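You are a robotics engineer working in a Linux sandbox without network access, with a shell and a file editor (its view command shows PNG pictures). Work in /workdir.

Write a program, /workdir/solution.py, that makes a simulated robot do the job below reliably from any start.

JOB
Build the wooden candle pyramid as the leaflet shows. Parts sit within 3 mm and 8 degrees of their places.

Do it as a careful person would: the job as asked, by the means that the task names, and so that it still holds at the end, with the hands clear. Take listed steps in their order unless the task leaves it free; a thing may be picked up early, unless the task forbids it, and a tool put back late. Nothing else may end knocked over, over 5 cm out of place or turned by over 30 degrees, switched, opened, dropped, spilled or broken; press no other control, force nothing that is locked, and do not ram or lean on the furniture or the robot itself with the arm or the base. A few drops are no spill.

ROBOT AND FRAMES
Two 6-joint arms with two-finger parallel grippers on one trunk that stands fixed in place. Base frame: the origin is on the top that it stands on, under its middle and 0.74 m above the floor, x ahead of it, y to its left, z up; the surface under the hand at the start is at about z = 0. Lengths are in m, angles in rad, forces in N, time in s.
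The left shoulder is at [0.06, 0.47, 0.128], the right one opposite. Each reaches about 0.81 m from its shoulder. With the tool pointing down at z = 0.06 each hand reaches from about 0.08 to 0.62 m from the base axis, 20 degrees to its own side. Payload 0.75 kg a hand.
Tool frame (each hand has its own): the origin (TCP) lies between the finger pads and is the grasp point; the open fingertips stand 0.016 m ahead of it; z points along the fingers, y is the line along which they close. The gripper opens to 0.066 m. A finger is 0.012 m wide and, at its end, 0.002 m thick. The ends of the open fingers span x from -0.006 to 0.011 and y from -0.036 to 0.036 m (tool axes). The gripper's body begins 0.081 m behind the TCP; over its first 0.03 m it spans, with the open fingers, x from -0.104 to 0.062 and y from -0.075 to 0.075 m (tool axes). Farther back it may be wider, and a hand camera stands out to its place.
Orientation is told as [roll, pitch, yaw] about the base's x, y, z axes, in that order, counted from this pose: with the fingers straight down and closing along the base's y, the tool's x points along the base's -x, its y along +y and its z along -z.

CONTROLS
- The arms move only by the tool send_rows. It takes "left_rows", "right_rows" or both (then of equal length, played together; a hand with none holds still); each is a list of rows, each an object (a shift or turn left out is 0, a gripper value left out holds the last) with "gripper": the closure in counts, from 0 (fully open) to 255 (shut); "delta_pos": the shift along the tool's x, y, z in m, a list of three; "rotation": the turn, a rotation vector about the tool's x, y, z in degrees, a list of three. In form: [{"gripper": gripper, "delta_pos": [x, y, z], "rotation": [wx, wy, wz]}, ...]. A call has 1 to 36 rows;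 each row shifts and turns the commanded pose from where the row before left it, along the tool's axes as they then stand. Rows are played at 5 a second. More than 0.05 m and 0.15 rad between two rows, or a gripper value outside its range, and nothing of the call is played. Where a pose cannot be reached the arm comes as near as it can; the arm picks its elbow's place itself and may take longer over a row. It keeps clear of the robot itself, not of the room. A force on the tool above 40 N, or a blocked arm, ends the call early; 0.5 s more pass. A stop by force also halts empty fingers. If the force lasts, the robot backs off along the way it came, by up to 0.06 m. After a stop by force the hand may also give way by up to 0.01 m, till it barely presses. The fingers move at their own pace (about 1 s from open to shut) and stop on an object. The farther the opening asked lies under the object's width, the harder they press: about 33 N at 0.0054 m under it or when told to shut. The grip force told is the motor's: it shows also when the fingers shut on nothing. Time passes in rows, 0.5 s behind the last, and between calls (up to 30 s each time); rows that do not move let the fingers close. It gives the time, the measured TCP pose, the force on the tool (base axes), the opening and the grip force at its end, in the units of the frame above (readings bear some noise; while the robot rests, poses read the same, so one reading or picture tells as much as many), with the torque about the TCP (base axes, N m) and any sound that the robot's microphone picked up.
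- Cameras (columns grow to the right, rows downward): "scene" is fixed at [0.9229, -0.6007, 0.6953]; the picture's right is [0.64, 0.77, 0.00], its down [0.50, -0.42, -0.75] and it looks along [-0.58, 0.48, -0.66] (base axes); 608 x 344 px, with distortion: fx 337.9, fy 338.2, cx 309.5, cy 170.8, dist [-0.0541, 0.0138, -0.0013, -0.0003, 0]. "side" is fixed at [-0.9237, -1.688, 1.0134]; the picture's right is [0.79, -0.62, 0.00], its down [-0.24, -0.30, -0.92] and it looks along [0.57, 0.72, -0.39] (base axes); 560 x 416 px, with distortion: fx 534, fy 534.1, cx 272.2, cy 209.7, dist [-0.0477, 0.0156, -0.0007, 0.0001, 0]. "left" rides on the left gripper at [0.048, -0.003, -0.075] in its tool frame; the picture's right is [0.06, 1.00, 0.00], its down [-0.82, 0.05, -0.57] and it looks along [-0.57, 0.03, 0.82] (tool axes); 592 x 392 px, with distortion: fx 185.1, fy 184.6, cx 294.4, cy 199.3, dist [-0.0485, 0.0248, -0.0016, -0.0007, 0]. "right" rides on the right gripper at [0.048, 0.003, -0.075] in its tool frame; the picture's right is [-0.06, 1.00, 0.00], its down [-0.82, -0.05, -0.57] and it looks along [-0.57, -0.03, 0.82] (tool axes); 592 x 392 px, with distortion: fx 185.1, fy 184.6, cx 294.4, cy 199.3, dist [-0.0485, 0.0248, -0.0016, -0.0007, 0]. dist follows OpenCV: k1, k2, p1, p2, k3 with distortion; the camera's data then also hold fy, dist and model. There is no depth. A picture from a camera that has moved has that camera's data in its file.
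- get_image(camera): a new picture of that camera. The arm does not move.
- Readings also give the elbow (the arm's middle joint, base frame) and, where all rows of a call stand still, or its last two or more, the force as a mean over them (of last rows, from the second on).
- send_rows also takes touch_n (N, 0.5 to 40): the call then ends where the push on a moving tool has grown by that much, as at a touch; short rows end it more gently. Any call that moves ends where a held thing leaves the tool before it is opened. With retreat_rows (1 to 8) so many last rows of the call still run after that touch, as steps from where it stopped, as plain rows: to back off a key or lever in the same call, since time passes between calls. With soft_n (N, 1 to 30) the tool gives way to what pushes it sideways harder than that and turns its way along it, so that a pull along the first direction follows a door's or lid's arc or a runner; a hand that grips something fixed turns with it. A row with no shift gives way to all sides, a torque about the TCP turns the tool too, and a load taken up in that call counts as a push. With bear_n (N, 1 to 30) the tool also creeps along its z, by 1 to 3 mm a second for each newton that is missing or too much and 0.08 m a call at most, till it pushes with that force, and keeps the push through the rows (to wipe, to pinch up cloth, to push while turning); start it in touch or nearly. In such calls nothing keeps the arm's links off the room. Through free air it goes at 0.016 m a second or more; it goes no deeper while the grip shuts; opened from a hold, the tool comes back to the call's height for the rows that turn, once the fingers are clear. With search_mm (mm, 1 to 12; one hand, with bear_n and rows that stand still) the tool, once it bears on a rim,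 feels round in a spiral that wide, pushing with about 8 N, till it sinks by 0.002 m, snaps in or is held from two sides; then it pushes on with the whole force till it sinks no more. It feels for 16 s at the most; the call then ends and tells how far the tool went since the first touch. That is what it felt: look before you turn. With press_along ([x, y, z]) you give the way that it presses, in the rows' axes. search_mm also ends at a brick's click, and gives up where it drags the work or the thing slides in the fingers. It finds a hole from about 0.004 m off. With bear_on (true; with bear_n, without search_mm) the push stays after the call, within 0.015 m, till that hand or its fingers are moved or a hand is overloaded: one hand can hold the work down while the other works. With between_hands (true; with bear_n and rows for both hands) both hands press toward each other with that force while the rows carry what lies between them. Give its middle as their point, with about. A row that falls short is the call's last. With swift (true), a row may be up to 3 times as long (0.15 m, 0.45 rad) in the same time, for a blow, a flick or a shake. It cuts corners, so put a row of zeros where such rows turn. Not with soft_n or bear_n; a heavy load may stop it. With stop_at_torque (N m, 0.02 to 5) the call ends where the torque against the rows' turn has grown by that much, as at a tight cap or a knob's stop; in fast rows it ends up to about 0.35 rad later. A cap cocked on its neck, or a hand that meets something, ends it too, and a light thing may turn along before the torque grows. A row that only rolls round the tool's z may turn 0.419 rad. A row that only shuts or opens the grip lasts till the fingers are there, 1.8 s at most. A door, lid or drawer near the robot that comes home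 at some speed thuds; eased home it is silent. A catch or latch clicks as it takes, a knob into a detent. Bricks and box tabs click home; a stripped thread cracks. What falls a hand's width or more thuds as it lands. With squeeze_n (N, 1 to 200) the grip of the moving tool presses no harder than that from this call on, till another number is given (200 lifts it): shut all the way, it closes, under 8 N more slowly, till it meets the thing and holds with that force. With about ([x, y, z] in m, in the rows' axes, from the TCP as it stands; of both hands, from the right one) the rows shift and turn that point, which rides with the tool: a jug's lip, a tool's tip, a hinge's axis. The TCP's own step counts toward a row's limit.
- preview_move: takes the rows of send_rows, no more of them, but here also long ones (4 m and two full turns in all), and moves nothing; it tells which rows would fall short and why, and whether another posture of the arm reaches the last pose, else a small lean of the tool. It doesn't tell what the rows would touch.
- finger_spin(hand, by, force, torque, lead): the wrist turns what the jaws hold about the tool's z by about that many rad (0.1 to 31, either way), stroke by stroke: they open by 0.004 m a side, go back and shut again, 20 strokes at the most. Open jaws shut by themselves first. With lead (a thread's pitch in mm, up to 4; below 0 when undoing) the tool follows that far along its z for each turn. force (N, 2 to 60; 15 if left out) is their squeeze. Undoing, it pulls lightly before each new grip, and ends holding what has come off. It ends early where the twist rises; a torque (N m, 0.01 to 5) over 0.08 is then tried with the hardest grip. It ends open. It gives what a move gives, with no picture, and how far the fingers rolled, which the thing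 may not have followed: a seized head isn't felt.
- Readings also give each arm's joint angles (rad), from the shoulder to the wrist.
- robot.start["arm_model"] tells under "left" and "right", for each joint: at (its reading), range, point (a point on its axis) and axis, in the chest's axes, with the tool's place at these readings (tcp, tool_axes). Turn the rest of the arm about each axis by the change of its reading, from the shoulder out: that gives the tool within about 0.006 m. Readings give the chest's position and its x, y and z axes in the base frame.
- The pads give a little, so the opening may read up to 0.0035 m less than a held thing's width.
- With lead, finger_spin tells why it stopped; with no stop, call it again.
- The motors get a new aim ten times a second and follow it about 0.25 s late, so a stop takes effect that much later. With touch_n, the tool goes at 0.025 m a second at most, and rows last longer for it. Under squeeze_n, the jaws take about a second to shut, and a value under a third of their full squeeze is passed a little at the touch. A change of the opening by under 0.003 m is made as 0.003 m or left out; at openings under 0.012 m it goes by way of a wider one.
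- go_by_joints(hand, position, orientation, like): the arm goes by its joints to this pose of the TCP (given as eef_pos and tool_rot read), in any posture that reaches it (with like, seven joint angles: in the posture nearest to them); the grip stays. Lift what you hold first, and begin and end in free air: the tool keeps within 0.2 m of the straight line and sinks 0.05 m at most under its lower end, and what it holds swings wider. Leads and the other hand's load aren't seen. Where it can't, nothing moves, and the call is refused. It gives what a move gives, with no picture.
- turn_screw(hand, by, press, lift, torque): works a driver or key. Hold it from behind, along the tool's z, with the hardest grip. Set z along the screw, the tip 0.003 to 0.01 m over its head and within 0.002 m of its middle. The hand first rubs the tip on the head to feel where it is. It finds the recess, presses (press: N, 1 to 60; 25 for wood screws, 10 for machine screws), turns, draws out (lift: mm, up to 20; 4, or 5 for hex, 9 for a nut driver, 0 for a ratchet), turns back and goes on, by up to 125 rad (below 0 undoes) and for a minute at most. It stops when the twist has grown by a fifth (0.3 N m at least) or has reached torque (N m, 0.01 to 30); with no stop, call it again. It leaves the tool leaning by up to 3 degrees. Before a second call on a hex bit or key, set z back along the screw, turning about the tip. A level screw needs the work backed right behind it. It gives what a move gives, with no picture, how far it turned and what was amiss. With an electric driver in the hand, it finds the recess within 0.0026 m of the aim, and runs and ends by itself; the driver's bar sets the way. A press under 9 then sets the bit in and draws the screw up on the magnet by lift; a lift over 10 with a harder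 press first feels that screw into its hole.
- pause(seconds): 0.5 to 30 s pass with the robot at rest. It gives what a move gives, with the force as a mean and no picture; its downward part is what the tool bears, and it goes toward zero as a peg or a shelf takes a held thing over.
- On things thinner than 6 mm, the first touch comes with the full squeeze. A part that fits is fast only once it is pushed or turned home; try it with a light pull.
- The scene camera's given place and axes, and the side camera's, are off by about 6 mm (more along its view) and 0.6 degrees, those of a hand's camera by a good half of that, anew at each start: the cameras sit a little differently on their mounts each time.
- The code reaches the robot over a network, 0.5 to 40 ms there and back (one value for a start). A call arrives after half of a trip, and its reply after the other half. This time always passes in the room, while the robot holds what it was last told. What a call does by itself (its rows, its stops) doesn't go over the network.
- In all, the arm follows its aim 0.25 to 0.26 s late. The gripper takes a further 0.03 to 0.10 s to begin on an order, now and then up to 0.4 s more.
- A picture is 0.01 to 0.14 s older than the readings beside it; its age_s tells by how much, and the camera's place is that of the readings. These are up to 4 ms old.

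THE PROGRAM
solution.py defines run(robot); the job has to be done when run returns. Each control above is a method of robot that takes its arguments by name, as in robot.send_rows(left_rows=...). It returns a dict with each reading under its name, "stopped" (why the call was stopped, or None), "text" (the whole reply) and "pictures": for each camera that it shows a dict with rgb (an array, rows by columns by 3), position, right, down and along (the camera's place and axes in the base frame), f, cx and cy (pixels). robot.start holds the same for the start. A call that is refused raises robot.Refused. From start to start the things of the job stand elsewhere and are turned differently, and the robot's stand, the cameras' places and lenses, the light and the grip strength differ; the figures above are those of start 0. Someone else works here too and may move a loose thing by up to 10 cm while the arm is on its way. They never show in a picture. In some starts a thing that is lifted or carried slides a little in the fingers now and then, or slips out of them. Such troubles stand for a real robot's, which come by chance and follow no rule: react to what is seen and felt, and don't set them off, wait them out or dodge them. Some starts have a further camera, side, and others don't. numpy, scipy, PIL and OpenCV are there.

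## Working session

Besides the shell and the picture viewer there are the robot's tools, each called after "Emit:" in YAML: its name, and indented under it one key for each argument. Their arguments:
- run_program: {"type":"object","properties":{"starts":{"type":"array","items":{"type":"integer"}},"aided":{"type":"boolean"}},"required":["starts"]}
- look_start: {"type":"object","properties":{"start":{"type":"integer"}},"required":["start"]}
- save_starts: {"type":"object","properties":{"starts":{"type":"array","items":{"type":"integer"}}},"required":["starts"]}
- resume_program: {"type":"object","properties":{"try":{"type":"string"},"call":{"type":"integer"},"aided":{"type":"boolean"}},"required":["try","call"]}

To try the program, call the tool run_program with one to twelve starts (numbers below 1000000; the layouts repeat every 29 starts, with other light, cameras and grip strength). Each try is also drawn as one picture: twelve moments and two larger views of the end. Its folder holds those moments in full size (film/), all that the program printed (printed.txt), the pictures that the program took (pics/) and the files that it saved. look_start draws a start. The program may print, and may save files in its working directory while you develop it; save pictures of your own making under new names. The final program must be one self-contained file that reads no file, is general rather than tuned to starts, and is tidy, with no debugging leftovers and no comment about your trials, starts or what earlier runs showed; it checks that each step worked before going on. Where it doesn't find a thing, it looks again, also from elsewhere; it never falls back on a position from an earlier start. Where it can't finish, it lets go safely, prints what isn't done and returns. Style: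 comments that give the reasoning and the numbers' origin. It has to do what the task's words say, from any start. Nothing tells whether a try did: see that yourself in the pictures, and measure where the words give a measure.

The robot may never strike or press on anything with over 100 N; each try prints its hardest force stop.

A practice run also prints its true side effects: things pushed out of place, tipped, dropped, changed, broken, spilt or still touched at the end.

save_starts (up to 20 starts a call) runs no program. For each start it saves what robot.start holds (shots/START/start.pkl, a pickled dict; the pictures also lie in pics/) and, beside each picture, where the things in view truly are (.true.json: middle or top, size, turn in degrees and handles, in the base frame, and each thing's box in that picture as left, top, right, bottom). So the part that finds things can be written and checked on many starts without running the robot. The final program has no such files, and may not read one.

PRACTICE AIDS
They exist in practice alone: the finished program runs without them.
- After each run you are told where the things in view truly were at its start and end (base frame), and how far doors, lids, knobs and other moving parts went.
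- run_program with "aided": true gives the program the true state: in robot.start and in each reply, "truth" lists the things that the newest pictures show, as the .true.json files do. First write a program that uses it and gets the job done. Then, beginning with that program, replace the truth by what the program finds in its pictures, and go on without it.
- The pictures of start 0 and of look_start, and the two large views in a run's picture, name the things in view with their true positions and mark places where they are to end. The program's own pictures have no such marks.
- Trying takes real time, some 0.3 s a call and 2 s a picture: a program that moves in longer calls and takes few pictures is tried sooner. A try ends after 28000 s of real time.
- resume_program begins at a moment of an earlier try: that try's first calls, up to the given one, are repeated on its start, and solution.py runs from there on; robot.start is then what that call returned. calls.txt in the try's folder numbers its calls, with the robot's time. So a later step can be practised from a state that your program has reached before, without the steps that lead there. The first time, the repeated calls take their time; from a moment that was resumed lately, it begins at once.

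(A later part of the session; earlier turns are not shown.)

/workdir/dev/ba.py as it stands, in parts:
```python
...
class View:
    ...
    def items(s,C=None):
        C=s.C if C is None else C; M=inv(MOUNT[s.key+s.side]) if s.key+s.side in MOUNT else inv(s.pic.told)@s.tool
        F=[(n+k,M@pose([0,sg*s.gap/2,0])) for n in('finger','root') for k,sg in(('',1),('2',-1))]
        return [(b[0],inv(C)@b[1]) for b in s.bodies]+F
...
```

Emit:
run_program:
  starts: [109,110,111,112,113,114,115,116,117,118]
  aided: true

```text
start 109: the program ran to its end; ended at 1924 s after 1046 calls; force stops 0; side effects: none; picture: runs/033_start109/film.png
truly, at the start (base frame, m): pyramid base middle [0.352, 0.081, 0.016], turned -95.0 degrees; wooden pillar middle [0.47, 0.43, 0.069], turned -90.0 degrees; red candle middle [0.41, 0.43, 0.043], turned -90.0 degrees; wooden pillar middle [0.47, 0.37, 0.069], turned -90.0 degrees; red candle middle [0.41, 0.37, 0.043], turned -90.0 degrees; wooden pillar middle [0.47, 0.31, 0.069], turned -90.0 degrees; red candle middle [0.41, 0.31, 0.043], turned -90.0 degrees; pyramid turntable middle [0.569, 0.463, 0.075], turned -63.0 degrees; little fir tree middle [0.182, 0.192, 0.026], turned -152.0 degrees; little snowman middle [0.326, 0.348, 0.026], turned -120.0 degrees; little bell middle [0.132, 0.29, 0.024], turned -149.0 degrees; three-armed yoke middle [0.301, -0.135, 0.007], turned -90.0 degrees; vane hub middle [0.211, -0.412, 0.024], turned -58.0 degrees; wooden vane middle [0.603, -0.218, 0.011], turned -25.0 degrees; wooden vane middle [0.432, -0.139, 0.027], turned 150.0 degrees; wooden vane middle [0.313, -0.355, 0.011], turned -175.0 degrees
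truly, at the end (base frame, m): pyramid base middle [0.352, 0.08, 0.016], turned -95.0 degrees; wooden pillar middle [0.324, 0.142, 0.079], turned -140.0 degrees; red candle middle [0.27, 0.087, 0.053], turned -96.0 degrees; wooden pillar middle [0.313, 0.024, 0.079], turned -80.0 degrees; red candle middle [0.4, 0.148, 0.053], turned 161.0 degrees; wooden pillar middle [0.42, 0.075, 0.079], turned -111.0 degrees; red candle middle [0.388, 0.006, 0.053], turned -124.0 degrees; pyramid turntable middle [0.352, 0.08, 0.093], turned -30.0 degrees; little fir tree middle [0.337, 0.054, 0.06], turned 179.0 degrees; little snowman middle [0.383, 0.08, 0.06], turned 46.0 degrees; little bell middle [0.337, 0.106, 0.058], turned 105.0 degrees; three-armed yoke middle [0.368, 0.079, 0.131], turned -95.0 degrees; vane hub middle [0.352, 0.08, 0.176], turned -75.0 degrees; wooden vane middle [0.396, 0.123, 0.189], turned 45.0 degrees; wooden vane middle [0.368, 0.021, 0.189], turned -75.0 degrees; wooden vane middle [0.412, 0.064, 0.189], turned -15.0 degrees
real 1810 pics 218 moves 1189 cpu 216 calls 1046 MB 406

start 110: the program ran to its end; ended at 3248 s after 1484 calls; force stops 0; side effects: none; picture: runs/033_start110/film.png
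truly, at the start (base frame, m): pyramid base middle [0.297, 0.041, 0.016], turned -89.0 degrees; wooden pillar middle [0.475, 0.389, 0.069], turned -91.0 degrees; red candle middle [0.415, 0.39, 0.043], turned -91.0 degrees; wooden pillar middle [0.474, 0.329, 0.069], turned -91.0 degrees; red candle middle [0.414, 0.33, 0.043], turned -91.0 degrees; wooden pillar middle [0.473, 0.269, 0.069], turned -91.0 degrees; red candle middle [0.413, 0.27, 0.043], turned -91.0 degrees; pyramid turntable middle [0.295, 0.239, 0.075], turned 86.0 degrees; little fir tree middle [0.357, 0.331, 0.026], turned 63.0 degrees; little snowman middle [0.165, 0.332, 0.026], turned 142.0 degrees; little bell middle [0.208, 0.415, 0.024], turned -96.0 degrees; three-armed yoke middle [0.273, -0.184, 0.007], turned -89.0 degrees; vane hub middle [0.267, -0.325, 0.024], turned 149.0 degrees; wooden vane middle [0.568, -0.224, 0.011], turned -134.0 degrees; wooden vane middle [0.435, -0.149, 0.028], turned 150.0 degrees; wooden vane middle [0.353, -0.501, 0.011], turned -31.0 degrees
truly, at the end (base frame, m): pyramid base middle [0.297, 0.04, 0.016], turned -89.0 degrees; wooden pillar middle [0.262, 0.099, 0.079], turned 177.0 degrees; red candle middle [0.213, 0.039, 0.053], turned -74.0 degrees; wooden pillar middle [0.365, 0.041, 0.079], turned -104.0 degrees; red candle middle [0.339, -0.031, 0.053], turned -105.0 degrees; wooden pillar middle [0.263, -0.019, 0.079], turned -165.0 degrees; red candle middle [0.337, 0.113, 0.053], turned 107.0 degrees; pyramid turntable middle [0.297, 0.041, 0.093], turned -23.0 degrees; little fir tree middle [0.278, 0.065, 0.06], turned -20.0 degrees; little snowman middle [0.285, 0.013, 0.06], turned 105.0 degrees; little bell middle [0.326,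 0.045, 0.058], turned 16.0 degrees; three-armed yoke middle [0.289, 0.054, 0.131], turned 31.0 degrees; vane hub middle [0.296, 0.041, 0.176], turned 126.0 degrees; wooden vane middle [0.357, 0.048, 0.189], turned 6.0 degrees; wooden vane middle [0.235, 0.034, 0.189], turned -174.0 degrees; wooden vane middle [0.26, 0.09, 0.189], turned 126.0 degrees
real 3193 pics 353 moves 1767 cpu 734 calls 1484 MB 509

start 111: the program ran to its end; ended at 3251 s after 1427 calls; force stops 0; side effects: none; picture: runs/033_start111/film.png
truly, at the start (base frame, m): pyramid base middle [0.369, 0.085, 0.016], turned -92.0 degrees; wooden pillar middle [0.404, 0.454, 0.069], turned -77.0 degrees; red candle middle [0.346, 0.44, 0.043], turned -77.0 degrees; wooden pillar middle [0.418, 0.395, 0.069], turned -77.0 degrees; red candle middle [0.36, 0.382, 0.043], turned -77.0 degrees; wooden pillar middle [0.432, 0.337, 0.069], turned -77.0 degrees; red candle middle [0.373, 0.323, 0.043], turned -77.0 degrees; pyramid turntable middle [0.23, 0.535, 0.075], turned -144.0 degrees; little fir tree middle [0.165, 0.219, 0.026], turned 130.0 degrees; little snowman middle [0.275, 0.436, 0.026], turned 132.0 degrees; little bell middle [0.473, 0.529, 0.024], turned -147.0 degrees; three-armed yoke middle [0.295, -0.12, 0.007], turned -97.0 degrees; vane hub middle [0.436, -0.408, 0.024], turned 126.0 degrees; wooden vane middle [0.45, -0.075, 0.026], turned 0.0 degrees; wooden vane middle [0.1, -0.05, 0.011], turned -76.0 degrees; wooden vane middle [0.56, -0.245, 0.011], turned 20.0 degrees
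truly, at the end (base frame, m): pyramid base middle [0.369, 0.085, 0.016], turned -92.0 degrees; wooden pillar middle [0.337, 0.145, 0.079], turned -123.0 degrees; red candle middle [0.286, 0.088, 0.053], turned -47.0 degrees; wooden pillar middle [0.333, 0.028, 0.079], turned -77.0 degrees; red candle middle [0.413, 0.156, 0.053], turned -179.0 degrees; wooden pillar middle [0.437, 0.082, 0.079], turned -77.0 degrees; red candle middle [0.407, 0.012, 0.053], turned -77.0 degrees; pyramid turntable middle [0.369, 0.085, 0.093], turned 102.0 degrees; little fir tree middle [0.348, 0.107, 0.06], turned -73.0 degrees; little snowman middle [0.36, 0.056, 0.06], turned -122.0 degrees; little bell middle [0.398, 0.091, 0.058], turned 140.0 degrees; three-armed yoke middle [0.384, 0.085, 0.131], turned -92.0 degrees; vane hub middle [0.369, 0.085, 0.176], turned 88.0 degrees; wooden vane middle [0.407, 0.138, 0.036], turned 180.0 degrees; wooden vane middle [0.371, 0.147, 0.188], turned 88.0 degrees; wooden vane middle [0.421, 0.053, 0.189], turned -32.0 degrees
real 3310 pics 355 moves 1835 cpu 784 calls 1428 MB 456

start 112: the program ran to its end; ended at 3376 s after 1527 calls; force stops 0; side effects: none; picture: runs/033_start112/film.png
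truly, at the start (base frame, m): pyramid base middle [0.394, 0.022, 0.016], turned 92.0 degrees; wooden pillar middle [0.416, 0.387, 0.069], turned -85.0 degrees; red candle middle [0.356, 0.382, 0.043], turned -85.0 degrees; wooden pillar middle [0.42, 0.327, 0.069], turned -85.0 degrees; red candle middle [0.361, 0.322, 0.043], turned -85.0 degrees; wooden pillar middle [0.425, 0.267, 0.069], turned -85.0 degrees; red candle middle [0.365, 0.262, 0.043], turned -85.0 degrees; pyramid turntable middle [0.576, 0.4, 0.075], turned 165.0 degrees; little fir tree middle [0.302, 0.442, 0.026], turned 167.0 degrees; little snowman middle [0.224, 0.243, 0.026], turned 54.0 degrees; little bell middle [0.294, 0.319, 0.024], turned -103.0 degrees; three-armed yoke middle [0.301, -0.185, 0.007], turned -90.0 degrees; vane hub middle [0.19, -0.356, 0.024], turned 112.0 degrees; wooden vane middle [0.154, 0.028, 0.011], turned 21.0 degrees; wooden vane middle [0.603, -0.233, 0.011], turned -29.0 degrees; wooden vane middle [0.428, -0.148, 0.027], turned -127.0 degrees
truly, at the end (base frame, m): pyramid base middle [0.394, 0.022, 0.016], turned 92.0 degrees; wooden pillar middle [0.326, 0.02, 0.079], turned -134.0 degrees; red candle middle [0.35, 0.093, 0.053], turned -133.0 degrees; wooden pillar middle [0.426, 0.083, 0.079], turned -134.0 degrees; red candle middle [0.356, -0.051, 0.053], turned -55.0 degrees; wooden pillar middle [0.43, -0.035, 0.079], turned -89.0 degrees; red candle middle [0.477, 0.025, 0.053], turned -117.0 degrees; pyramid turntable middle [0.394, 0.022, 0.093], turned 96.0 degrees; little fir tree middle [0.424, 0.025, 0.06], turned 143.0 degrees; little snowman middle [0.376, 0.047, 0.06], turned 167.0 degrees; little bell middle [0.381, -0.005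, 0.058], turned 69.0 degrees; three-armed yoke middle [0.401, 0.035, 0.131], turned -28.0 degrees; vane hub middle [0.394, 0.022, 0.176], turned -42.0 degrees; wooden vane middle [0.349, 0.064, 0.189], turned 138.0 degrees; wooden vane middle [0.439, -0.019, 0.189], turned -43.0 degrees; wooden vane middle [0.336, 0.003, 0.189], turned -162.0 degrees
progress")
<run_path>.Trouble: ten goes brought no progress

real 3259 pics 344 moves 1956 cpu 653 calls 1527 MB 524

start 113: the program ran to its end; ended at 1919 s after 1073 calls; force stops 0; side effects: none; picture: runs/033_start113/film.png
truly, at the start (base frame, m): pyramid base middle [0.333, 0.019, 0.016], turned -90.0 degrees; wooden pillar middle [0.431, 0.395, 0.069], turned -105.0 degrees; red candle middle [0.373, 0.411, 0.043], turned -105.0 degrees; wooden pillar middle [0.415, 0.338, 0.069], turned -105.0 degrees; red candle middle [0.357, 0.353, 0.043], turned -105.0 degrees; wooden pillar middle [0.399, 0.28, 0.069], turned -105.0 degrees; red candle middle [0.341, 0.296, 0.043], turned -105.0 degrees; pyramid turntable middle [0.144, 0.217, 0.075], turned -51.0 degrees; little fir tree middle [0.529, 0.428, 0.026], turned -119.0 degrees; little snowman middle [0.28, 0.242, 0.026], turned 0.0 degrees; little bell middle [0.278, 0.332, 0.024], turned 115.0 degrees; three-armed yoke middle [0.301, -0.185, 0.007], turned -90.0 degrees; vane hub middle [0.203, -0.362, 0.024], turned -1.0 degrees; wooden vane middle [0.45, -0.125, 0.026], turned 0.0 degrees; wooden vane middle [0.533, -0.183, 0.011], turned 122.0 degrees; wooden vane middle [0.382, -0.42, 0.012], turned 26.0 degrees
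truly, at the end (base frame, m): pyramid base middle [0.333, 0.019, 0.016], turned -90.0 degrees; wooden pillar middle [0.299, -0.04, 0.079], turned 163.0 degrees; red candle middle [0.25, 0.018, 0.053], turned -32.0 degrees; wooden pillar middle [0.4, 0.019, 0.079], turned -135.0 degrees; red candle middle [0.374, -0.053, 0.053], turned 60.0 degrees; wooden pillar middle [0.298, 0.078, 0.079], turned -136.0 degrees; red candle middle [0.375, 0.091, 0.053], turned 165.0 degrees; pyramid turntable middle [0.333, 0.019, 0.093], turned -29.0 degrees; little fir tree middle [0.363, 0.02, 0.06], turned -166.0 degrees; little snowman middle [0.317, 0.046, 0.06], turned -76.0 degrees; little bell middle [0.318, -0.007, 0.058], turned 71.0 degrees; three-armed yoke middle [0.325, 0.006, 0.131], turned 150.0 degrees; vane hub middle [0.333, 0.019, 0.176], turned 111.0 degrees; wooden vane middle [0.311, 0.076, 0.189], turned 111.0 degrees; wooden vane middle [0.393, 0.009, 0.189], turned -9.0 degrees; wooden vane middle [0.272, 0.028, 0.189], turned 171.0 degrees
real 1715 pics 219 moves 1115 cpu 215 calls 1073 MB 429

start 114: the program ran to its end; ended at 2198 s after 1153 calls; force stops 0; side effects: none; picture: runs/033_start114/film.png
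truly, at the start (base frame, m): pyramid base middle [0.338, -0.084, 0.016], turned -92.0 degrees; wooden pillar middle [0.47, 0.28, 0.069], turned -90.0 degrees; red candle middle [0.41, 0.28, 0.043], turned -90.0 degrees; wooden pillar middle [0.47, 0.22, 0.069], turned -90.0 degrees; red candle middle [0.41, 0.22, 0.043], turned -90.0 degrees; wooden pillar middle [0.47, 0.16, 0.069], turned -90.0 degrees; red candle middle [0.41, 0.16, 0.043], turned -90.0 degrees; pyramid turntable middle [0.166, 0.114, 0.075], turned -12.0 degrees; little fir tree middle [0.431, 0.343, 0.026], turned 80.0 degrees; little snowman middle [0.231, 0.35, 0.026], turned -64.0 degrees; little bell middle [0.321, 0.28, 0.024], turned -40.0 degrees; three-armed yoke middle [0.301, -0.285, 0.007], turned -90.0 degrees; vane hub middle [0.306, -0.422, 0.024], turned 107.0 degrees; wooden vane middle [0.1, -0.063, 0.011], turned 114.0 degrees; wooden vane middle [0.197, -0.269, 0.011], turned 42.0 degrees; wooden vane middle [0.438, -0.358, 0.021], turned -163.0 degrees
truly, at the end (base frame, m): pyramid base middle [0.338, -0.084, 0.016], turned -92.0 degrees; wooden pillar middle [0.306, -0.024, 0.079], turned -121.0 degrees; red candle middle [0.382, -0.014, 0.053], turned -137.0 degrees; wooden pillar middle [0.406, -0.087, 0.079], turned -92.0 degrees; red candle middle [0.255, -0.081, 0.053], turned -92.0 degrees; wooden pillar middle [0.302, -0.142, 0.079], turned -137.0 degrees; red candle middle [0.376, -0.158, 0.053], turned -29.0 degrees; pyramid turntable middle [0.338, -0.084, 0.093], turned -32.0 degrees; little fir tree middle [0.324, -0.058, 0.06], turned 76.0 degrees; little snowman middle [0.322, -0.11, 0.06], turned 71.0 degrees; little bell middle [0.368, -0.085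, 0.058], turned 168.0 degrees; three-armed yoke middle [0.33, -0.098, 0.131], turned 148.0 degrees; vane hub middle [0.338, -0.084, 0.176], turned -19.0 degrees; wooden vane middle [0.396, -0.103, 0.189], turned -19.0 degrees; wooden vane middle [0.326, -0.024, 0.189], turned 101.0 degrees; wooden vane middle [0.35, -0.144, 0.189], turned -79.0 degrees
real 2114 pics 240 moves 1359 cpu 291 calls 1153 MB 411

start 115: the program ran to its end; ended at 2692 s after 1323 calls; force stops 0; side effects: none; picture: runs/033_start115/film.png
truly, at the start (base frame, m): pyramid base middle [0.311, 0.084, 0.016], turned 89.0 degrees; wooden pillar middle [0.379, 0.469, 0.069], turned -84.0 degrees; red candle middle [0.319, 0.463, 0.043], turned -84.0 degrees; wooden pillar middle [0.385, 0.41, 0.069], turned -84.0 degrees; red candle middle [0.325, 0.404, 0.043], turned -84.0 degrees; wooden pillar middle [0.391, 0.35, 0.069], turned -84.0 degrees; red candle middle [0.331, 0.344, 0.043], turned -84.0 degrees; pyramid turntable middle [0.05, 0.254, 0.075], turned -75.0 degrees; little fir tree middle [0.309, 0.228, 0.026], turned -69.0 degrees; little snowman middle [0.254, 0.493, 0.026], turned -47.0 degrees; little bell middle [0.253, 0.339, 0.024], turned 80.0 degrees; three-armed yoke middle [0.185, -0.174, 0.007], turned 79.0 degrees; vane hub middle [0.151, -0.321, 0.024], turned -65.0 degrees; wooden vane middle [0.399, -0.455, 0.011], turned -77.0 degrees; wooden vane middle [0.4, -0.125, 0.026], turned 0.0 degrees; wooden vane middle [0.529, -0.192, 0.011], turned -25.0 degrees
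truly, at the end (base frame, m): pyramid base middle [0.311, 0.084, 0.016], turned 89.0 degrees; wooden pillar middle [0.345, 0.143, 0.079], turned -150.0 degrees; red candle middle [0.27, 0.157, 0.053], turned -60.0 degrees; wooden pillar middle [0.344, 0.025, 0.079], turned -137.0 degrees; red candle middle [0.269, 0.013, 0.053], turned 180.0 degrees; wooden pillar middle [0.243, 0.085, 0.079], turned 86.0 degrees; red candle middle [0.394, 0.083, 0.053], turned -61.0 degrees; pyramid turntable middle [0.311, 0.084, 0.093], turned -27.0 degrees; little fir tree middle [0.297, 0.057, 0.06], turned -79.0 degrees; little snowman middle [0.342, 0.086, 0.06], turned -87.0 degrees; little bell middle [0.295, 0.109, 0.058], turned -38.0 degrees; three-armed yoke middle [0.319, 0.071, 0.131], turned -151.0 degrees; vane hub middle [0.311, 0.084, 0.176], turned 48.0 degrees; wooden vane middle [0.292, 0.143, 0.189], turned 108.0 degrees; wooden vane middle [0.352, 0.13, 0.189], turned 48.0 degrees; wooden vane middle [0.372, 0.072, 0.189], turned -12.0 degrees
real 2627 pics 301 moves 1663 cpu 405 calls 1323 MB 656

start 116: the program ran to its end; ended at 1954 s after 1069 calls; force stops 0; side effects: none; picture: runs/033_start116/film.png
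truly, at the start (base frame, m): pyramid base middle [0.336, 0.025, 0.016], turned -92.0 degrees; wooden pillar middle [0.383, 0.437, 0.069], turned -55.0 degrees; red candle middle [0.333, 0.403, 0.043], turned -55.0 degrees; wooden pillar middle [0.417, 0.388, 0.069], turned -55.0 degrees; red candle middle [0.367, 0.354, 0.043], turned -55.0 degrees; wooden pillar middle [0.451, 0.338, 0.069], turned -55.0 degrees; red candle middle [0.401, 0.304, 0.043], turned -55.0 degrees; pyramid turntable middle [0.055, 0.179, 0.075], turned -84.0 degrees; little fir tree middle [0.468, 0.21, 0.026], turned 101.0 degrees; little snowman middle [0.169, 0.22, 0.026], turned -24.0 degrees; little bell middle [0.088, 0.264, 0.024], turned 156.0 degrees; three-armed yoke middle [0.301, -0.179, 0.007], turned -89.0 degrees; vane hub middle [0.228, -0.411, 0.024], turned -108.0 degrees; wooden vane middle [0.45, -0.125, 0.026], turned 0.0 degrees; wooden vane middle [0.56, -0.209, 0.011], turned -40.0 degrees; wooden vane middle [0.591, -0.29, 0.011], turned -24.0 degrees
truly, at the end (base frame, m): pyramid base middle [0.336, 0.025, 0.016], turned -92.0 degrees; wooden pillar middle [0.305, 0.085, 0.079], turned -107.0 degrees; red candle middle [0.254, 0.027, 0.053], turned -77.0 degrees; wooden pillar middle [0.301, -0.033, 0.079], turned -137.0 degrees; red candle middle [0.381, 0.095, 0.053], turned -137.0 degrees; wooden pillar middle [0.404, 0.022, 0.079], turned -77.0 degrees; red candle middle [0.376, -0.049, 0.053], turned -78.0 degrees; pyramid turntable middle [0.337, 0.024, 0.093], turned -35.0 degrees; little fir tree middle [0.319, -0.001, 0.06], turned 82.0 degrees; little snowman middle [0.367, 0.022, 0.06], turned 0.0 degrees; little bell middle [0.324, 0.051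, 0.058], turned -89.0 degrees; three-armed yoke middle [0.329, 0.012, 0.131], turned 148.0 degrees; vane hub middle [0.337, 0.025, 0.176], turned -167.0 degrees; wooden vane middle [0.355, 0.083, 0.189], turned 73.0 degrees; wooden vane middle [0.378, -0.02, 0.189], turned -47.0 degrees; wooden vane middle [0.277, 0.011, 0.189], turned -167.0 degrees
real 1807 pics 211 moves 1217 cpu 206 calls 1069 MB 426

start 117: the program ran to its end; ended at 3157 s after 1448 calls; force stops 0; side effects: none; picture: runs/033_start117/film.png
truly, at the start (base frame, m): pyramid base middle [0.316, 0.066, 0.016], turned -94.0 degrees; wooden pillar middle [0.395, 0.457, 0.069], turned -86.0 degrees; red candle middle [0.335, 0.452, 0.043], turned -86.0 degrees; wooden pillar middle [0.399, 0.397, 0.069], turned -86.0 degrees; red candle middle [0.34, 0.392, 0.043], turned -86.0 degrees; wooden pillar middle [0.404, 0.337, 0.069], turned -86.0 degrees; red candle middle [0.344, 0.333, 0.043], turned -86.0 degrees; pyramid turntable middle [0.09, 0.294, 0.075], turned 97.0 degrees; little fir tree middle [0.161, 0.146, 0.026], turned 7.0 degrees; little snowman middle [0.25, 0.244, 0.026], turned 76.0 degrees; little bell middle [0.26, 0.547, 0.024], turned -142.0 degrees; three-armed yoke middle [0.251, -0.135, 0.007], turned -90.0 degrees; vane hub middle [0.17, -0.351, 0.024], turned 69.0 degrees; wooden vane middle [0.147, -0.072, 0.011], turned 40.0 degrees; wooden vane middle [-0.014, -0.094, 0.011], turned 163.0 degrees; wooden vane middle [0.293, -0.359, 0.011], turned 102.0 degrees
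truly, at the end (base frame, m): pyramid base middle [0.316, 0.067, 0.016], turned -94.0 degrees; wooden pillar middle [0.286, 0.128, 0.079], turned -139.0 degrees; red candle middle [0.233, 0.073, 0.053], turned -19.0 degrees; wooden pillar middle [0.278, 0.011, 0.079], turned -172.0 degrees; red candle middle [0.363, 0.135, 0.053], turned -124.0 degrees; wooden pillar middle [0.383, 0.061, 0.079], turned -94.0 degrees; red candle middle [0.352, -0.008, 0.053], turned -94.0 degrees; pyramid turntable middle [0.316, 0.066, 0.093], turned -147.0 degrees; little fir tree middle [0.346, 0.068, 0.06], turned 54.0 degrees; little snowman middle [0.299, 0.092, 0.06], turned -147.0 degrees; little bell middle [0.302, 0.039, 0.058], turned -47.0 degrees; three-armed yoke middle [0.331, 0.065, 0.131], turned -94.0 degrees; vane hub middle [0.315, 0.066, 0.176], turned -43.0 degrees; wooden vane middle [0.301, 0.006, 0.189], turned -103.0 degrees; wooden vane middle [0.257, 0.049, 0.189], turned -163.0 degrees; wooden vane middle [0.36, 0.024, 0.189], turned -43.0 degrees
real 3300 pics 323 moves 1876 cpu 779 calls 1449 MB 639

start 118: the program ran to its end; ended at 1 s after 1 calls; force stops 0; side effects: none; picture: runs/033_start118/film.png
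truly, at the start (base frame, m): pyramid base middle [0.351, 0.089, 0.016], turned -91.0 degrees; wooden pillar middle [0.426, 0.427, 0.069], turned -86.0 degrees; red candle middle [0.366, 0.423, 0.043], turned -86.0 degrees; wooden pillar middle [0.43, 0.367, 0.069], turned -86.0 degrees; red candle middle [0.371, 0.363, 0.043], turned -86.0 degrees; wooden pillar middle [0.435, 0.308, 0.069], turned -86.0 degrees; red candle middle [0.375, 0.303, 0.043], turned -86.0 degrees; pyramid turntable middle [0.312, 0.545, 0.075], turned 90.0 degrees; little fir tree middle [0.52, 0.51, 0.026], turned 154.0 degrees; little snowman middle [0.278, 0.412, 0.026], turned -22.0 degrees; little bell middle [0.21, 0.355, 0.024], turned 97.0 degrees; three-armed yoke middle [0.296, -0.152, 0.007], turned -91.0 degrees; vane hub middle [0.285, -0.29, 0.024], turned 177.0 degrees; wooden vane middle [0.45, -0.075, 0.026], turned 0.0 degrees; wooden vane middle [0.45, -0.125, 0.026], turned 0.0 degrees; wooden vane middle [0.053, -0.198, 0.011], turned -107.0 degrees
truly, at the end (base frame, m): pyramid base middle [0.351, 0.089, 0.016], turned -91.0 degrees; wooden pillar middle [0.426, 0.427, 0.069], turned -86.0 degrees; red candle middle [0.366, 0.423, 0.043], turned -86.0 degrees; wooden pillar middle [0.43, 0.367, 0.069], turned -86.0 degrees; red candle middle [0.371, 0.363, 0.043], turned -86.0 degrees; wooden pillar middle [0.435, 0.308, 0.069], turned -86.0 degrees; red candle middle [0.375, 0.303, 0.043], turned -86.0 degrees; pyramid turntable middle [0.312, 0.545, 0.075], turned 90.0 degrees; little fir tree middle [0.52, 0.51, 0.026], turned 154.0 degrees; little snowman middle [0.278, 0.412, 0.026], turned -22.0 degrees; little bell middle [0.21, 0.355, 0.024],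 turned 97.0 degrees; three-armed yoke middle [0.296, -0.152, 0.007], turned -91.0 degrees; vane hub middle [0.285, -0.29, 0.024], turned 177.0 degrees; wooden vane middle [0.45, -0.075, 0.026], turned 0.0 degrees; wooden vane middle [0.45, -0.125, 0.026], turned 0.0 degrees; wooden vane middle [0.053, -0.198, 0.011], turned -107.0 degrees
  r = _umath_linalg.det(a, signature=signature)
t converge")
numpy.linalg.LinAlgError: SVD did not converge

real 0 pics 0 moves 0 cpu 1 calls 1 MB 168
```

```bash
cd /workdir; ./rep 033 1300; cat runs/033_start118/notes.txt | tail -20; cat runs/033_start118/calls.txt; python3 - <<'E'
import pickle
L=pickle.load(open('/workdir/runs/033_start118/log.pkl','rb'))
for k,v in L['start'].items():
    if k not in('pictures','arm_model','truth','text'): print(k,v)
for e in L['log']: print(e['kw'], e['rep']['text'][:900])
E
```

```text
start109 S82 turL [84 turntable LOST] <found turntable 0 [0.589 0.404 0.002]> turL snoL [171 turntable LOST](73) ..14.. vanR> @834:TURN60l vanL>(77) vanR> staL BUILT
start110 S82 turL [84 turntable LOST] <found turntable 0 [0.323 0.196 -0.000]> ..7.. pilL @344:DROP pillar [348 pillar LOST] <found pillar 0 [0.425 0.249 0.014]> pilL(74) canL @418:DROP candle {419 SOUND -0.0732, -0.48, 0.403]} [422 candle LOST] @444:CLOSER candle <found candle 1 [0.371 0.064 0.000]> canL(93) canL canL [538 candle LOST] <found candle 0 [0.352 0.082 0.023]> canR>(79) yokR hubR @680:DROP hub [684 hub LOST] @719:CLOSER hub @808:CLOSER hub [808 hub is not to be found] @831:CLOSER hub @933:CLOSER hub [933 hub is not to be found] [1046 hub is not to be found] @1066:CLOSER hub <found hub 0 [0.299 0.030 0.138]> hubR [1069 hub LOST] <found hub 0 [0.283 0.011 0.136]> hubL(459) ..7.. staL BUILT
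start111 S83 turL [86 turntable LOST] <found turntable 0 [0.288 0.573 -0.000]> ..13.. vanR @613:DROP vane {614 SOUND 491, -0.2519, 0.3239]} [617 vane LOST] @640:CLOSER vane @662:CLOSER vane <found vane 1 [0.458 0.130 0.049]> vanR(104) ..4.. vanR> [939 vane LOST] @976:CLOSER vane @1023:CLOSER vane <found vane 3 [0.705 0.328 0.025]> vanL [1066 vane LOST] [1158 vane is not to be found] @1217:CLOSER vane [1259 vane is not to be found] [1350 vane is not to be found] <found vane 0 [0.701 0.275 0.015]> [1362 vane LOST] @1426:CLOSER vane TIMEOUT
start112 S83 turL @100:DROP turntable {101 SOUND 0.0742, -0.492, 0.402]} [104 turntable LOST] <found turntable 0 [0.452 0.144 0.003]> turL(72) treL belL @211:DROP bell [215 bell LOST] <found bell 0 [0.344 0.027 0.046]> belL(76) snoL @287:DROP snowman [291 snowman LOST] <found snowman 0 [0.251 0.226 0.013]> snoL [307 holder LOST] <found holder 0 [0.485 0.190 0.000]> snoR(88) ..4.. canL [483 star LOST] <found star 0 [0.344 -0.050 0.019]> canL canL @554:DROP candle {555 SOUND .0741, -0.4901, 0.402]} [558 candle LOST] <found candle 0 [0.361 0.077 0.017]> canL(74) ..7.. vanR> @967:TURN-60l vanR>(80) vanR> [1122 star LOST] <found star 0 [0.397 0.062 0.000]> [1135 star LOST] <found star 0 [0.404 -0.094 -0.000]> staR [1152 star LOST] <found star 0 [0.387 0.059 0.031]> [1165 star LOST] <found star 0 [0.376 0.016 0.049]> [1178 star LOST] @1199:CLOSER star @1222:CLOSER star @1272:CLOSER star @1323:CLOSER star [1323 star is not to be found] @1346:CLOSER star @1368:CLOSER star @1419:CLOSER star @1469:CLOSER star [1469 star is not to be found] <found star 0 [0.510 0.213 0.005]> staL [1486 star LOST] @1507:CLOSER star <found star 0 [0.397 -0.001 0.053]> [1507 star LOST] <found star 0 [0.483 0.198 -0.000]> staL [1527 star LOST] CRASH
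start113 S83 turL @100:DROP turntable [104 turntable LOST] <found turntable 0 [0.306 0.037 0.019]> turL(73) ..6.. pilL canLv @416:DROP candle [420 candle LOST] <found candle 0 [0.325 0.419 0.001]> canL(74) ..8.. vanL> @842:TURN-60r vanR @901:TURN-90l vanRv vanR>(101) staL BUILT
start114 S82 ..11.. yokR {504 STOPPED stopped in row 5 (right hand): the held thing left the tool;} [506 yoke LOST] <found yoke 0 [0.325 -0.271 0.010]> yokR(82) hubR [573 hub LOST] <found hub 0 [0.282 -0.324 0.000]> hubR @604:DROP hub [608 hub LOST] <found hub 2 [0.098 -0.324 0.031]> hubR>(163) vanR vanR> @825:TURN-60r vanR vanR> @943:TURN90r vanR>(79) vanL> staL BUILT
start115 S83 ..5.. pilL @252:DROP pillar [256 pillar LOST] <found pillar 0 [0.230 0.311 0.007]> pilL(74) ..6.. yokL [526 yoke LOST] <found yoke 0 [0.273 -0.229 0.001]> ..9.. staL [981 star LOST] @1002:CLOSER star @1011:CLOSER star <found star 1 [0.297 0.014 0.019]> [1011 star LOST] @1033:CLOSER star @1055:CLOSER star @1103:CLOSER star @1151:CLOSER star [1151 star is not to be found] <found star 0 [0.385 0.100 0.000]> [1164 star LOST] <found star 0 [0.417 0.279 0.011]> staL [1249 star won't go in](312) @1288:PUSH vane BUILT
start116 S82 ..7.. pilL canLv ..8.. vanR @688:DROP vane [692 vane LOST] <found vane 0 [0.171 0.002 0.013]> vanR>(92) ..4.. staL @978:DROP star {979 SOUND 0.077, -0.4862, 0.4009]} [982 star LOST] <found star 0 [0.232 0.319 0.005]> staL>(107) BUILT
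start117 S82 ..13.. vanR @590:DROP vane {591 SOUND , -0.3449, 0.396]} [594 vane LOST] <found vane 0 [0.337 -0.143 0.023]> vanR>(94) ..4.. vanR> vanRv vanR>(81) staL @1022:DROP star {1023 SOUND , -0.4769, 0.4031]} [1026 star LOST] @1063:CLOSER star <found star 1 [0.255 0.040 0.023]> staL [1066 star LOST] @1089:CLOSER star <found star 0 [0.247 0.086 -0.000]> [1089 star LOST] @1125:CLOSER star <found star 2 [0.298 0.069 0.051]> [1167 star LOST] <found star 0 [0.460 0.076 0.000]> [1180 star LOST] <found star 0 [0.315 0.072 0.039]> [1194 star LOST] @1216:CLOSER star @1320:CLOSER star [1320 star is not to be found] @1342:CLOSER star @1448:CLOSER star [1448 star is not to be found] TIMEOUT
start118  CRASH
  1    1 CRASH                         ~~~~~~~~^^
  File "solution.py", line 1473, in survey
    arm.sync()
    ~~~~~~~~^^
  File "solution.py", line 738, in sync
    orientation=Rotation.from_matrix(T[:3, :3]).as_euler("xyz").tolist()))
                ~~~~~~~~~~~~~~~~~~~~^^^^^^^^^^^
  File "scipy/spatial/transform/_rotation.pyx", line 1159, in scipy.spatial.transform._rotation.Rotation.from_matrix
    u, s, vh = gufunc(a, signature=signature)
               ~~~~~~^^^^^^^^^^^^^^^^^^^^^^^^
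    raise LinAlgError("SVD did not converge")
numpy.linalg.LinAlgError: SVD did not converge

1 0.8 s go_by_joints
stopped None
clock 0.0
left_eef_pos [0.3367, 0.2484, 0.2376]
left_tool_rot [0.007, 0.009, 0.0]
left_ft_force [0.5, 0.0, -0.2]
left_moment [0.07, 0.01, -0.03]
left_finger_gap 0.0659
left_gripper_force 0.2
left_joint angles [0.675, -0.009, 0.0, 1.55, 0.0, 1.611, 0.674]
left_elbow [0.104, 0.4338, 0.428]
right_eef_pos [0.3529, -0.0263, 0.2133]
right_tool_rot [-0.012, 0.009, 0.004]
right_ft_force [-0.2, -0.3, 0.2]
right_moment [0.01, 0.02, 0.04]
right_finger_gap 0.0659
right_gripper_force 0.1
right_joint angles [0.988, 0.874, 0.0, 0.218, 0.0, 2.065, 0.984]
right_elbow [0.2079, -0.2461, 0.275]
chest position [0.0, -0.0001, 0.128]
chest axes [[1.0, 0.0004, 0.0], [-0.0004, 1.0, 0.0], [0.0, 0.0, 1.0]]
{'hand': 'left', 'position': [0.3364088716708127, 0.2486331093755983, 0.24570853852970925], 'orientation': [-0.008891955074096531, -0.010847533940967047, 1.4923003460241661e-05]} clock: 0.8
left_eef_pos: [0.3367, 0.2483, 0.2376]
left_tool_rot: [0.007, 0.009, 0.0]
left_ft_force: [-1.7, 1.2, -2.6]
left_moment: [-0.09, -0.05, -0.01]
left_finger_gap: 0.0659
left_gripper_force: 0.2
left_joint angles: [0.675, -0.009, 0.0, 1.55, 0.0, 1.611, 0.674]
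left_elbow: [0.105, 0.4341, 0.428]
right_eef_pos: [0.3529, -0.0264, 0.2133]
right_tool_rot: [-0.012, 0.009, 0.002]
right_ft_force: [0.4, -0.1, 0.4]
right_moment: [-0.12, 0.04, -0.01]
right_finger_gap: 0.0659
right_gripper_force: 0.0
right_joint angles: [0.988, 0.878, 0.0, 0.209, 0.0, 2.07, 0.984]
right_elbow: [0.2082, -0.2461, 0.274]
chest position: [0.0, -0.0001, 0.128]
chest axes: [[1.0, 0.0, 0.0], [0.0, 1.0, 0.0], [0.0, 0.0, 1.0]]
```

```bash
cd /workdir && ./show 033_start115 'pick|track|grip|shut|TROUBLE|confirm|found|audit|inspect' 170 945 1000 | tail -14; ./show 033_start115 'star|hol' 150 80 945 | cut -c1-170 | tail -8;  ./show 033_start115 'pick|track|grip|shut|TROUBLE|SEATED|sight|push|inspect' 150 1177 1330 | cut -c1-150 | tail -32; python3 - <<'E'
import pickle,glob
r=[]
for f in glob.glob('/workdir/shots/*/start.pkl')+glob.glob('/workdir/runs/03*/log.pkl'):
    s=pickle.load(open(f,'rb')); s=s.get('start',s)
    for a in('left','right'): r.append((s[a+'_joint angles'][3],f.split('/')[-2],a,s[a+'_eef_pos']))
r.sort(); print(*r[:7],sep='\n'); print(len(r)); print(s['arm_model']['right'])
E
```

```text
961  sight hub 0.61/183 bas 0.57/29 van 0.66/177 offset [0.9 -0.1 0.2 -15.6 33.9 23.9] grip [0.6 -0.3 0.0 -7.5 48.3 -4.0] parent [-0.0 -0.1 -0.2 2.2 1.9 -2.6]
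969  audit pil 0.59/58 pil 0.51/49 can 0.74/36 can 0.67/40 can 0.66/75 tur 0.72/219 hub 0.66/66 tre 0.58/26 bel 0.43/33 van 0.66/105 van 0.68/48 van 0.76/96 van 0.62/15 v
978  audit pil 0.58/103 pil 0.69/42 can 0.64/44 can 0.63/71 can 0.84/21 tur 0.67/200 hub 0.62/91 tre 0.62/24 bel 0.47/25 van 0.66/53 van 0.62/166 van 0.61/73 van 0.48/95 
978  inspect 0.5/0.65 0.6/0.46
978  inspect -0.3/0.53 0.7/0.42
978  inspect 0.3/0.68 1.0/0.68
978  inspect 0.1/0.50 0.7/0.38
978  inspect 0.1/0.57 2.2/0.34
978  inspect -0.0/0.57 0.7/0.53
978  pick star left 20 [0.0 0.0 30.8] 6.6
981  track star 1 0.15 54 [0.8 -0.3 0.7 3.5 -7.4 0.1] -0.646
981  TROUBLE the star is not where it was
994  confirm holder 0.584 181
994  confirm star 0.329 142
83  find holder 1.56 [0.405 0.273 -0.000]
83  confirm star 0.649 63.5
123  audit bas 0.63/319 rac 0.68/140 can 0.64/31 hol 0.63/23 sta 0.72/32 tur 0.84/67 tre 0.48/34
239  audit rac 0.57/202 pil 0.56/64 pil 0.40/60 can 0.79/19 can 0.66/22 can 0.76/20 hol 0.65/26 sta 0.65/16
393  audit rac 0.74/283 can 0.74/39 can 0.79/32 hol 0.79/81 sta 0.21/61
1228  sight hub 0.57/101 bas 0.56/76 sta 0.64/100 offset [-0.3 0.7 13.1 -7.1 -15.1 2.2] grip [0.1 0.1 0.1 2.7 -3.1 5.3] parent [-0.1 -0.1 0.1 -5.4 15.
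1234  sight hub 0.54/104 bas 0.57/75 sta 0.64/100 offset [-0.5 0.9 9.4 0.5 9.3 1.5] grip [-0.1 0.1 -0.1 1.0 2.1 4.7] parent [0.1 0.1 -0.0 3.9 5.3 3.2]
1241  sight hub 0.54/104 bas 0.57/72 sta 0.66/110 offset [-0.7 0.4 13.9 7.8 0.2 2.2] grip [0.1 0.1 0.1 2.0 -1.9 3.7] parent [-0.0 0.1 0.0 -2.1 -3.2 1.
1246  sight hub 0.57/102 bas 0.57/74 sta 0.65/102 offset [-0.9 -0.2 9.3 1.5 8.6 2.0] grip [-0.2 0.1 -0.1 1.3 2.9 2.8] parent [0.1 -0.0 -0.0 1.9 5.6 3.
1249  TROUBLE the star won't go in
1255  grip star 0.699 52.2 [0.2 0.1 -0.4 -2.9 34.6 -7.6]
1259  sight hub 0.62/97 bas 0.60/87 sta 0.66/111 offset [0.4 -0.9 18.4 -1.4 -15.2 -1.0] grip [0.8 0.1 -0.6 0.7 -16.6 -1.1] parent [0.2 0.1 0.1 0.2 -2.
1264  sight hub 0.61/92 bas 0.58/88 sta 0.68/96 offset [-0.3 0.4 14.7 -4.8 1.0 -3.4] grip [-0.1 -0.0 0.3 -0.1 2.7 0.5] parent [0.1 0.2 -0.1 3.2 1.1 -1
1268  sight hub 0.57/91 bas 0.59/94 sta 0.68/84 offset [-0.6 -0.8 0.2 -2.6 8.5 1.6] grip [-0.4 -0.0 0.1 -0.7 8.7 2.2] parent [0.2 0.1 -0.0 -0.5 -1.1 -
1273  sight hub 0.50/105 bas 0.64/72 sta 0.58/89 offset [-0.4 -0.6 0.0 -17.9 7.9 -6.9] grip [0.1 0.3 -0.1 -15.4 -0.9 -8.9] parent [0.1 -0.2 0.1 -2.2 1
1273  SEATED star [-0.4 -0.6 0.0 -17.9 7.9 -6.9]
1288  inspect 0.4/0.62 1.3/0.52
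1288  inspect -0.1/0.64 2.4/0.64
1288  inspect 0.1/0.64 0.8/0.35
1288  inspect -0.0/0.68 0.9/0.69
1288  inspect 0.4/0.70 0.8/0.58
1288  inspect 0.4/0.69 1.0/0.70
1288  inspect -0.3/0.60 0.4/0.57
1288  push vane right 2.41
1290  track vane 1 0.635 98.8 [0.6 -0.9 -0.9 -3.8 1.8 -5.2] -1.22
1294  track vane 2 0.714 114 [-1.1 0.3 0.7 2.0 3.5 3.9] 0.816
1299  shut 6.6 7.7
1302  sight hub 0.66/133 bas 0.55/153 van 0.64/111 offset [1.0 -0.2 0.6 19.7 43.8 -6.6] grip [0.2 0.0 -0.2 -2.8 -7.8 0.3] parent [0.1 -0.7 0.3 12.7 9.
1307  sight hub 0.66/142 bas 0.62/186 van 0.69/194 offset [0.7 -0.1 0.9 30.0 36.1 -2.2] grip [-0.1 -0.0 0.1 8.5 -8.2 4.0] parent [-0.5 0.7 -0.0 -14.9 
1307  SEATED vane [0.7 -0.1 0.9 30.0 36.1 -2.2]
1322  inspect 0.6/0.71 1.2/0.69
1322  inspect 0.7/0.63 1.4/0.55
1322  inspect 0.5/0.68 0.7/0.36
1322  inspect 0.4/0.65 0.7/0.44
1322  inspect 0.5/0.64 0.6/0.46
1322  inspect 0.2/0.67 1.3/0.38
1322  inspect -0.6/0.65 -0.1/0.60
(0.218, '033_start118', 'right', [0.3529, -0.0263, 0.2133])
(0.316, '5', 'left', [0.3536, 0.029, 0.2144])
(0.436, '032_start102', 'right', [0.3531, -0.0326, 0.2137])
(0.452, '15', 'right', [0.2902, 0.0024, 0.2137])
(0.552, '11', 'left', [0.3524, 0.0399, 0.2138])
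(0.682, '34', 'left', [0.3511, 0.0504, 0.2144])
(0.705, '20', 'left', [0.2896, 0.0159, 0.2138])
160
{'at': [0.9238, 0.38799, 0.0, 1.07774, -0.00017, 1.6893, 0.92433], 'range': [[-3.05433, 3.05433], [-1.81514, 1.22173], [0.0, 0.0], [0.03491, 3.10669], [-3.05433, 3.05433], [-1.8326, 2.19911], [-3.05433, 3.05433]], 'point': [[0.06, -0.47, -0.048], [0.06, -0.47, 0.0], [0.06, -0.47, 0.0], [0.1616, -0.3355, 0.2552], [0.2815, -0.1767, 0.2762], [0.3415, -0.0974, 0.2867], [0.3406, -0.0985, 0.1819]], 'axis': [[0.0, 0.0, 1.0], [-0.7979, 0.6028, 0.0], [0.0, 0.0, 0.0], [-0.7979, 0.6028, 0.0], [0.5994, 0.7935, 0.1049], [-0.7979, 0.6028, -0.0002], [-0.0079, -0.0108, -0.9999]], 'slides': [False, False, False, False, False, False, False], 'tcp': [0.34, -0.0995, 0.0869], 'tool_axes': [[-1.0, 0.0013, 0.0071], [0.0013, 0.9999, -0.0108], [-0.0071, -0.0108, -0.9999]]}
```

```bash
cd /workdir && for r in 112 115 117 111 110; do awk -v r=$r '$3=="find"{if($5>b){b=$5;l=$4" "$5" "$6" "$7" "$8}} $3=="found"||$3=="closer"{printf "%s %s %s best: %s | ",r,$1,$3,l; if($3=="found")print ""; b=0;l=""} $3=="CHECKPOINT"{b=0} $3=="truth"&&NF>3{print "      truth",$4,$5,$6,$7,$8,$9,$10,$11,$12}' runs/033_start$r/notes.txt | cut -c1-260 | grep -v "^$" | grep -E "star|vane|hub|truth" | grep -v "truth.*0.069" | head -16; done
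```

```text
      truth [0.457, 0.152, 0.077]      
      truth [0.335, 0.044, 0.033]      
      truth [0.249, 0.199, 0.011]      
112 496 found best: star 1.27 [0.344 -0.050 0.019] | 
      truth [0.356, 0.382, 0.043] [0.36, 0.075, 0.053] [0.477, 0.025, 0.053]
112 1135 found best: star 1.71 [0.397 0.062 0.000] | 
112 1149 found best: star 1.15 [0.404 -0.094 -0.000] | 
112 1165 found best: star 1.58 [0.387 0.059 0.031] | 
112 1178 found best: star 1.44 [0.376 0.016 0.049] | 
112 1199 closer best: star 0.862 [0.486 0.197 0.001] | 112 1222 closer best: star 0.814 [0.485 0.197 0.001] | 112 1272 closer best: star 0.919 [0.484 0.197 0.001] | 112 1323 closer best: star 0.925 [0.487 0.196 0.000] | 112 1346 closer best: star 0.931 [0.485 
112 1507 closer best: star 1.01 [0.485 0.195 0.001] | 112 1507 found best: star 1.57 [0.397 -0.001 0.053] | 
112 1520 found best: star 1.89 [0.483 0.198 -0.000] | 
      truth [0.257, -0.229, 0.007]      
115 1002 closer best: star 1 [0.409 0.267 0.001] | 115 1011 closer best: star 1.11 [0.403 0.101 0.025] | 115 1011 found best: star 1.59 [0.297 0.014 0.019] | 
115 1033 closer best: star 0.903 [0.413 0.267 0.000] | 115 1055 closer best: star 0.898 [0.398 0.277 0.008] | 115 1103 closer best: star 1.01 [0.410 0.266 0.001] | 115 1151 closer best: star 1.06 [0.410 0.267 0.000] | 115 1164 found best: star 1.46 [0.385 0.10
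115 1177 found best: star 1.23 [0.417 0.279 0.011] | 
117 608 found best: vane 1.9 [0.337 -0.143 0.023] | 
      truth [0.315, 0.067, 0.176] [0.147, -0.072, 0.011] [-0.014, -0.094, 0.011]
117 1063 closer best: star 0.996 [0.476 0.079 0.032] | 117 1063 found best: star 1.68 [0.255 0.040 0.023] | 
117 1089 closer best: star 0.896 [0.479 0.061 0.008] | 117 1089 found best: star 1.82 [0.247 0.086 -0.000] | 
117 1125 closer best: star 0.802 [0.298 0.059 0.044] | 117 1167 found best: star 1.13 [0.298 0.069 0.051] | 
117 1180 found best: star 1.39 [0.460 0.076 0.000] | 
117 1194 found best: star 1.44 [0.315 0.072 0.039] | 
117 1216 closer best: star 1.06 [0.465 0.066 0.004] | 117 1320 closer best: star 0.939 [0.466 0.072 0.003] | 117 1342 closer best: star 0.976 [0.349 0.142 0.019] | 117 1448 closer best: star 0.745 [0.458 0.075 0.000] | 
      truth [0.287, 0.573, 0.075]      
111 640 closer best: vane 0.725 [0.450 0.129 0.029] | 111 662 closer best: vane 1.11 [0.441 -0.143 0.038] | 111 662 found best: vane 1.19 [0.458 0.130 0.049] | 
      truth [0.369, 0.085, 0.176] [0.407, 0.138, 0.036] [0.1, -0.05, 0.011]
111 976 closer best: vane 0.752 [0.429 -0.143 0.037] | 111 1023 closer best: vane 0.893 [0.717 -0.483 0.020] | 111 1064 found best: vane 1.16 [0.705 0.328 0.025] | 
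      truth [0.369, 0.085, 0.176] [0.407, 0.138, 0.036] [0.371, 0.147, 0.188]
      truth [0.369, 0.085, 0.176] [0.407, 0.138, 0.036] [0.371, 0.147, 0.188]
111 1217 closer best: vane 0.743 [0.034 0.046 0.016] |       truth [0.369, 0.085, 0.176] [0.407, 0.138, 0.036] [0.371, 0.147, 0.188]
      truth [0.369, 0.085, 0.176] [0.407, 0.138, 0.036] [0.371, 0.147, 0.188]
111 1362 found best: vane 1.14 [0.701 0.275 0.015] | 
      truth [0.369, 0.085, 0.176] [0.407, 0.138, 0.036] [0.371, 0.147, 0.188]
111 1426 closer best: vane 0.984 [0.719 0.540 0.017] |       truth [0.369, 0.085, 0.176] [0.407, 0.138, 0.036] [0.371, 0.147, 0.188]
      truth [0.32, 0.195, 0.075]      
      truth [0.465, 0.291, 0.016] [0.365, 0.041, 0.079] [0.264, -0.018, 0.079]
      truth [0.414, 0.39, 0.043] [0.414, 0.33, 0.043] [0.366, 0.061, 0.054]
      truth [0.213, 0.039, 0.053] [0.339, -0.031, 0.053] [0.348, 0.048, 0.036]
110 719 closer best: hub 0.701 [0.401 -0.182 0.030] | 110 808 closer best: hub 1.07 [0.285 0.006 0.136] |       truth [0.28, 0.005, 0.16]      
110 831 closer best: hub 0.923 [0.372 -0.149 0.021] | 110 933 closer best: hub 0.856 [0.295 0.021 0.128] |       truth [0.28, 0.005, 0.16]      
      truth [0.278, 0.01, 0.16]      
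110 1066 closer best: hub 1.03 [0.305 0.031 0.140] | 110 1066 found best: hub 1.15 [0.299 0.030 0.138] | 
      truth [0.278, 0.01, 0.16]      
110 1082 found best: hub 1.4 [0.283 0.011 0.136] | 
      truth [0.278, 0.01, 0.16]      
```

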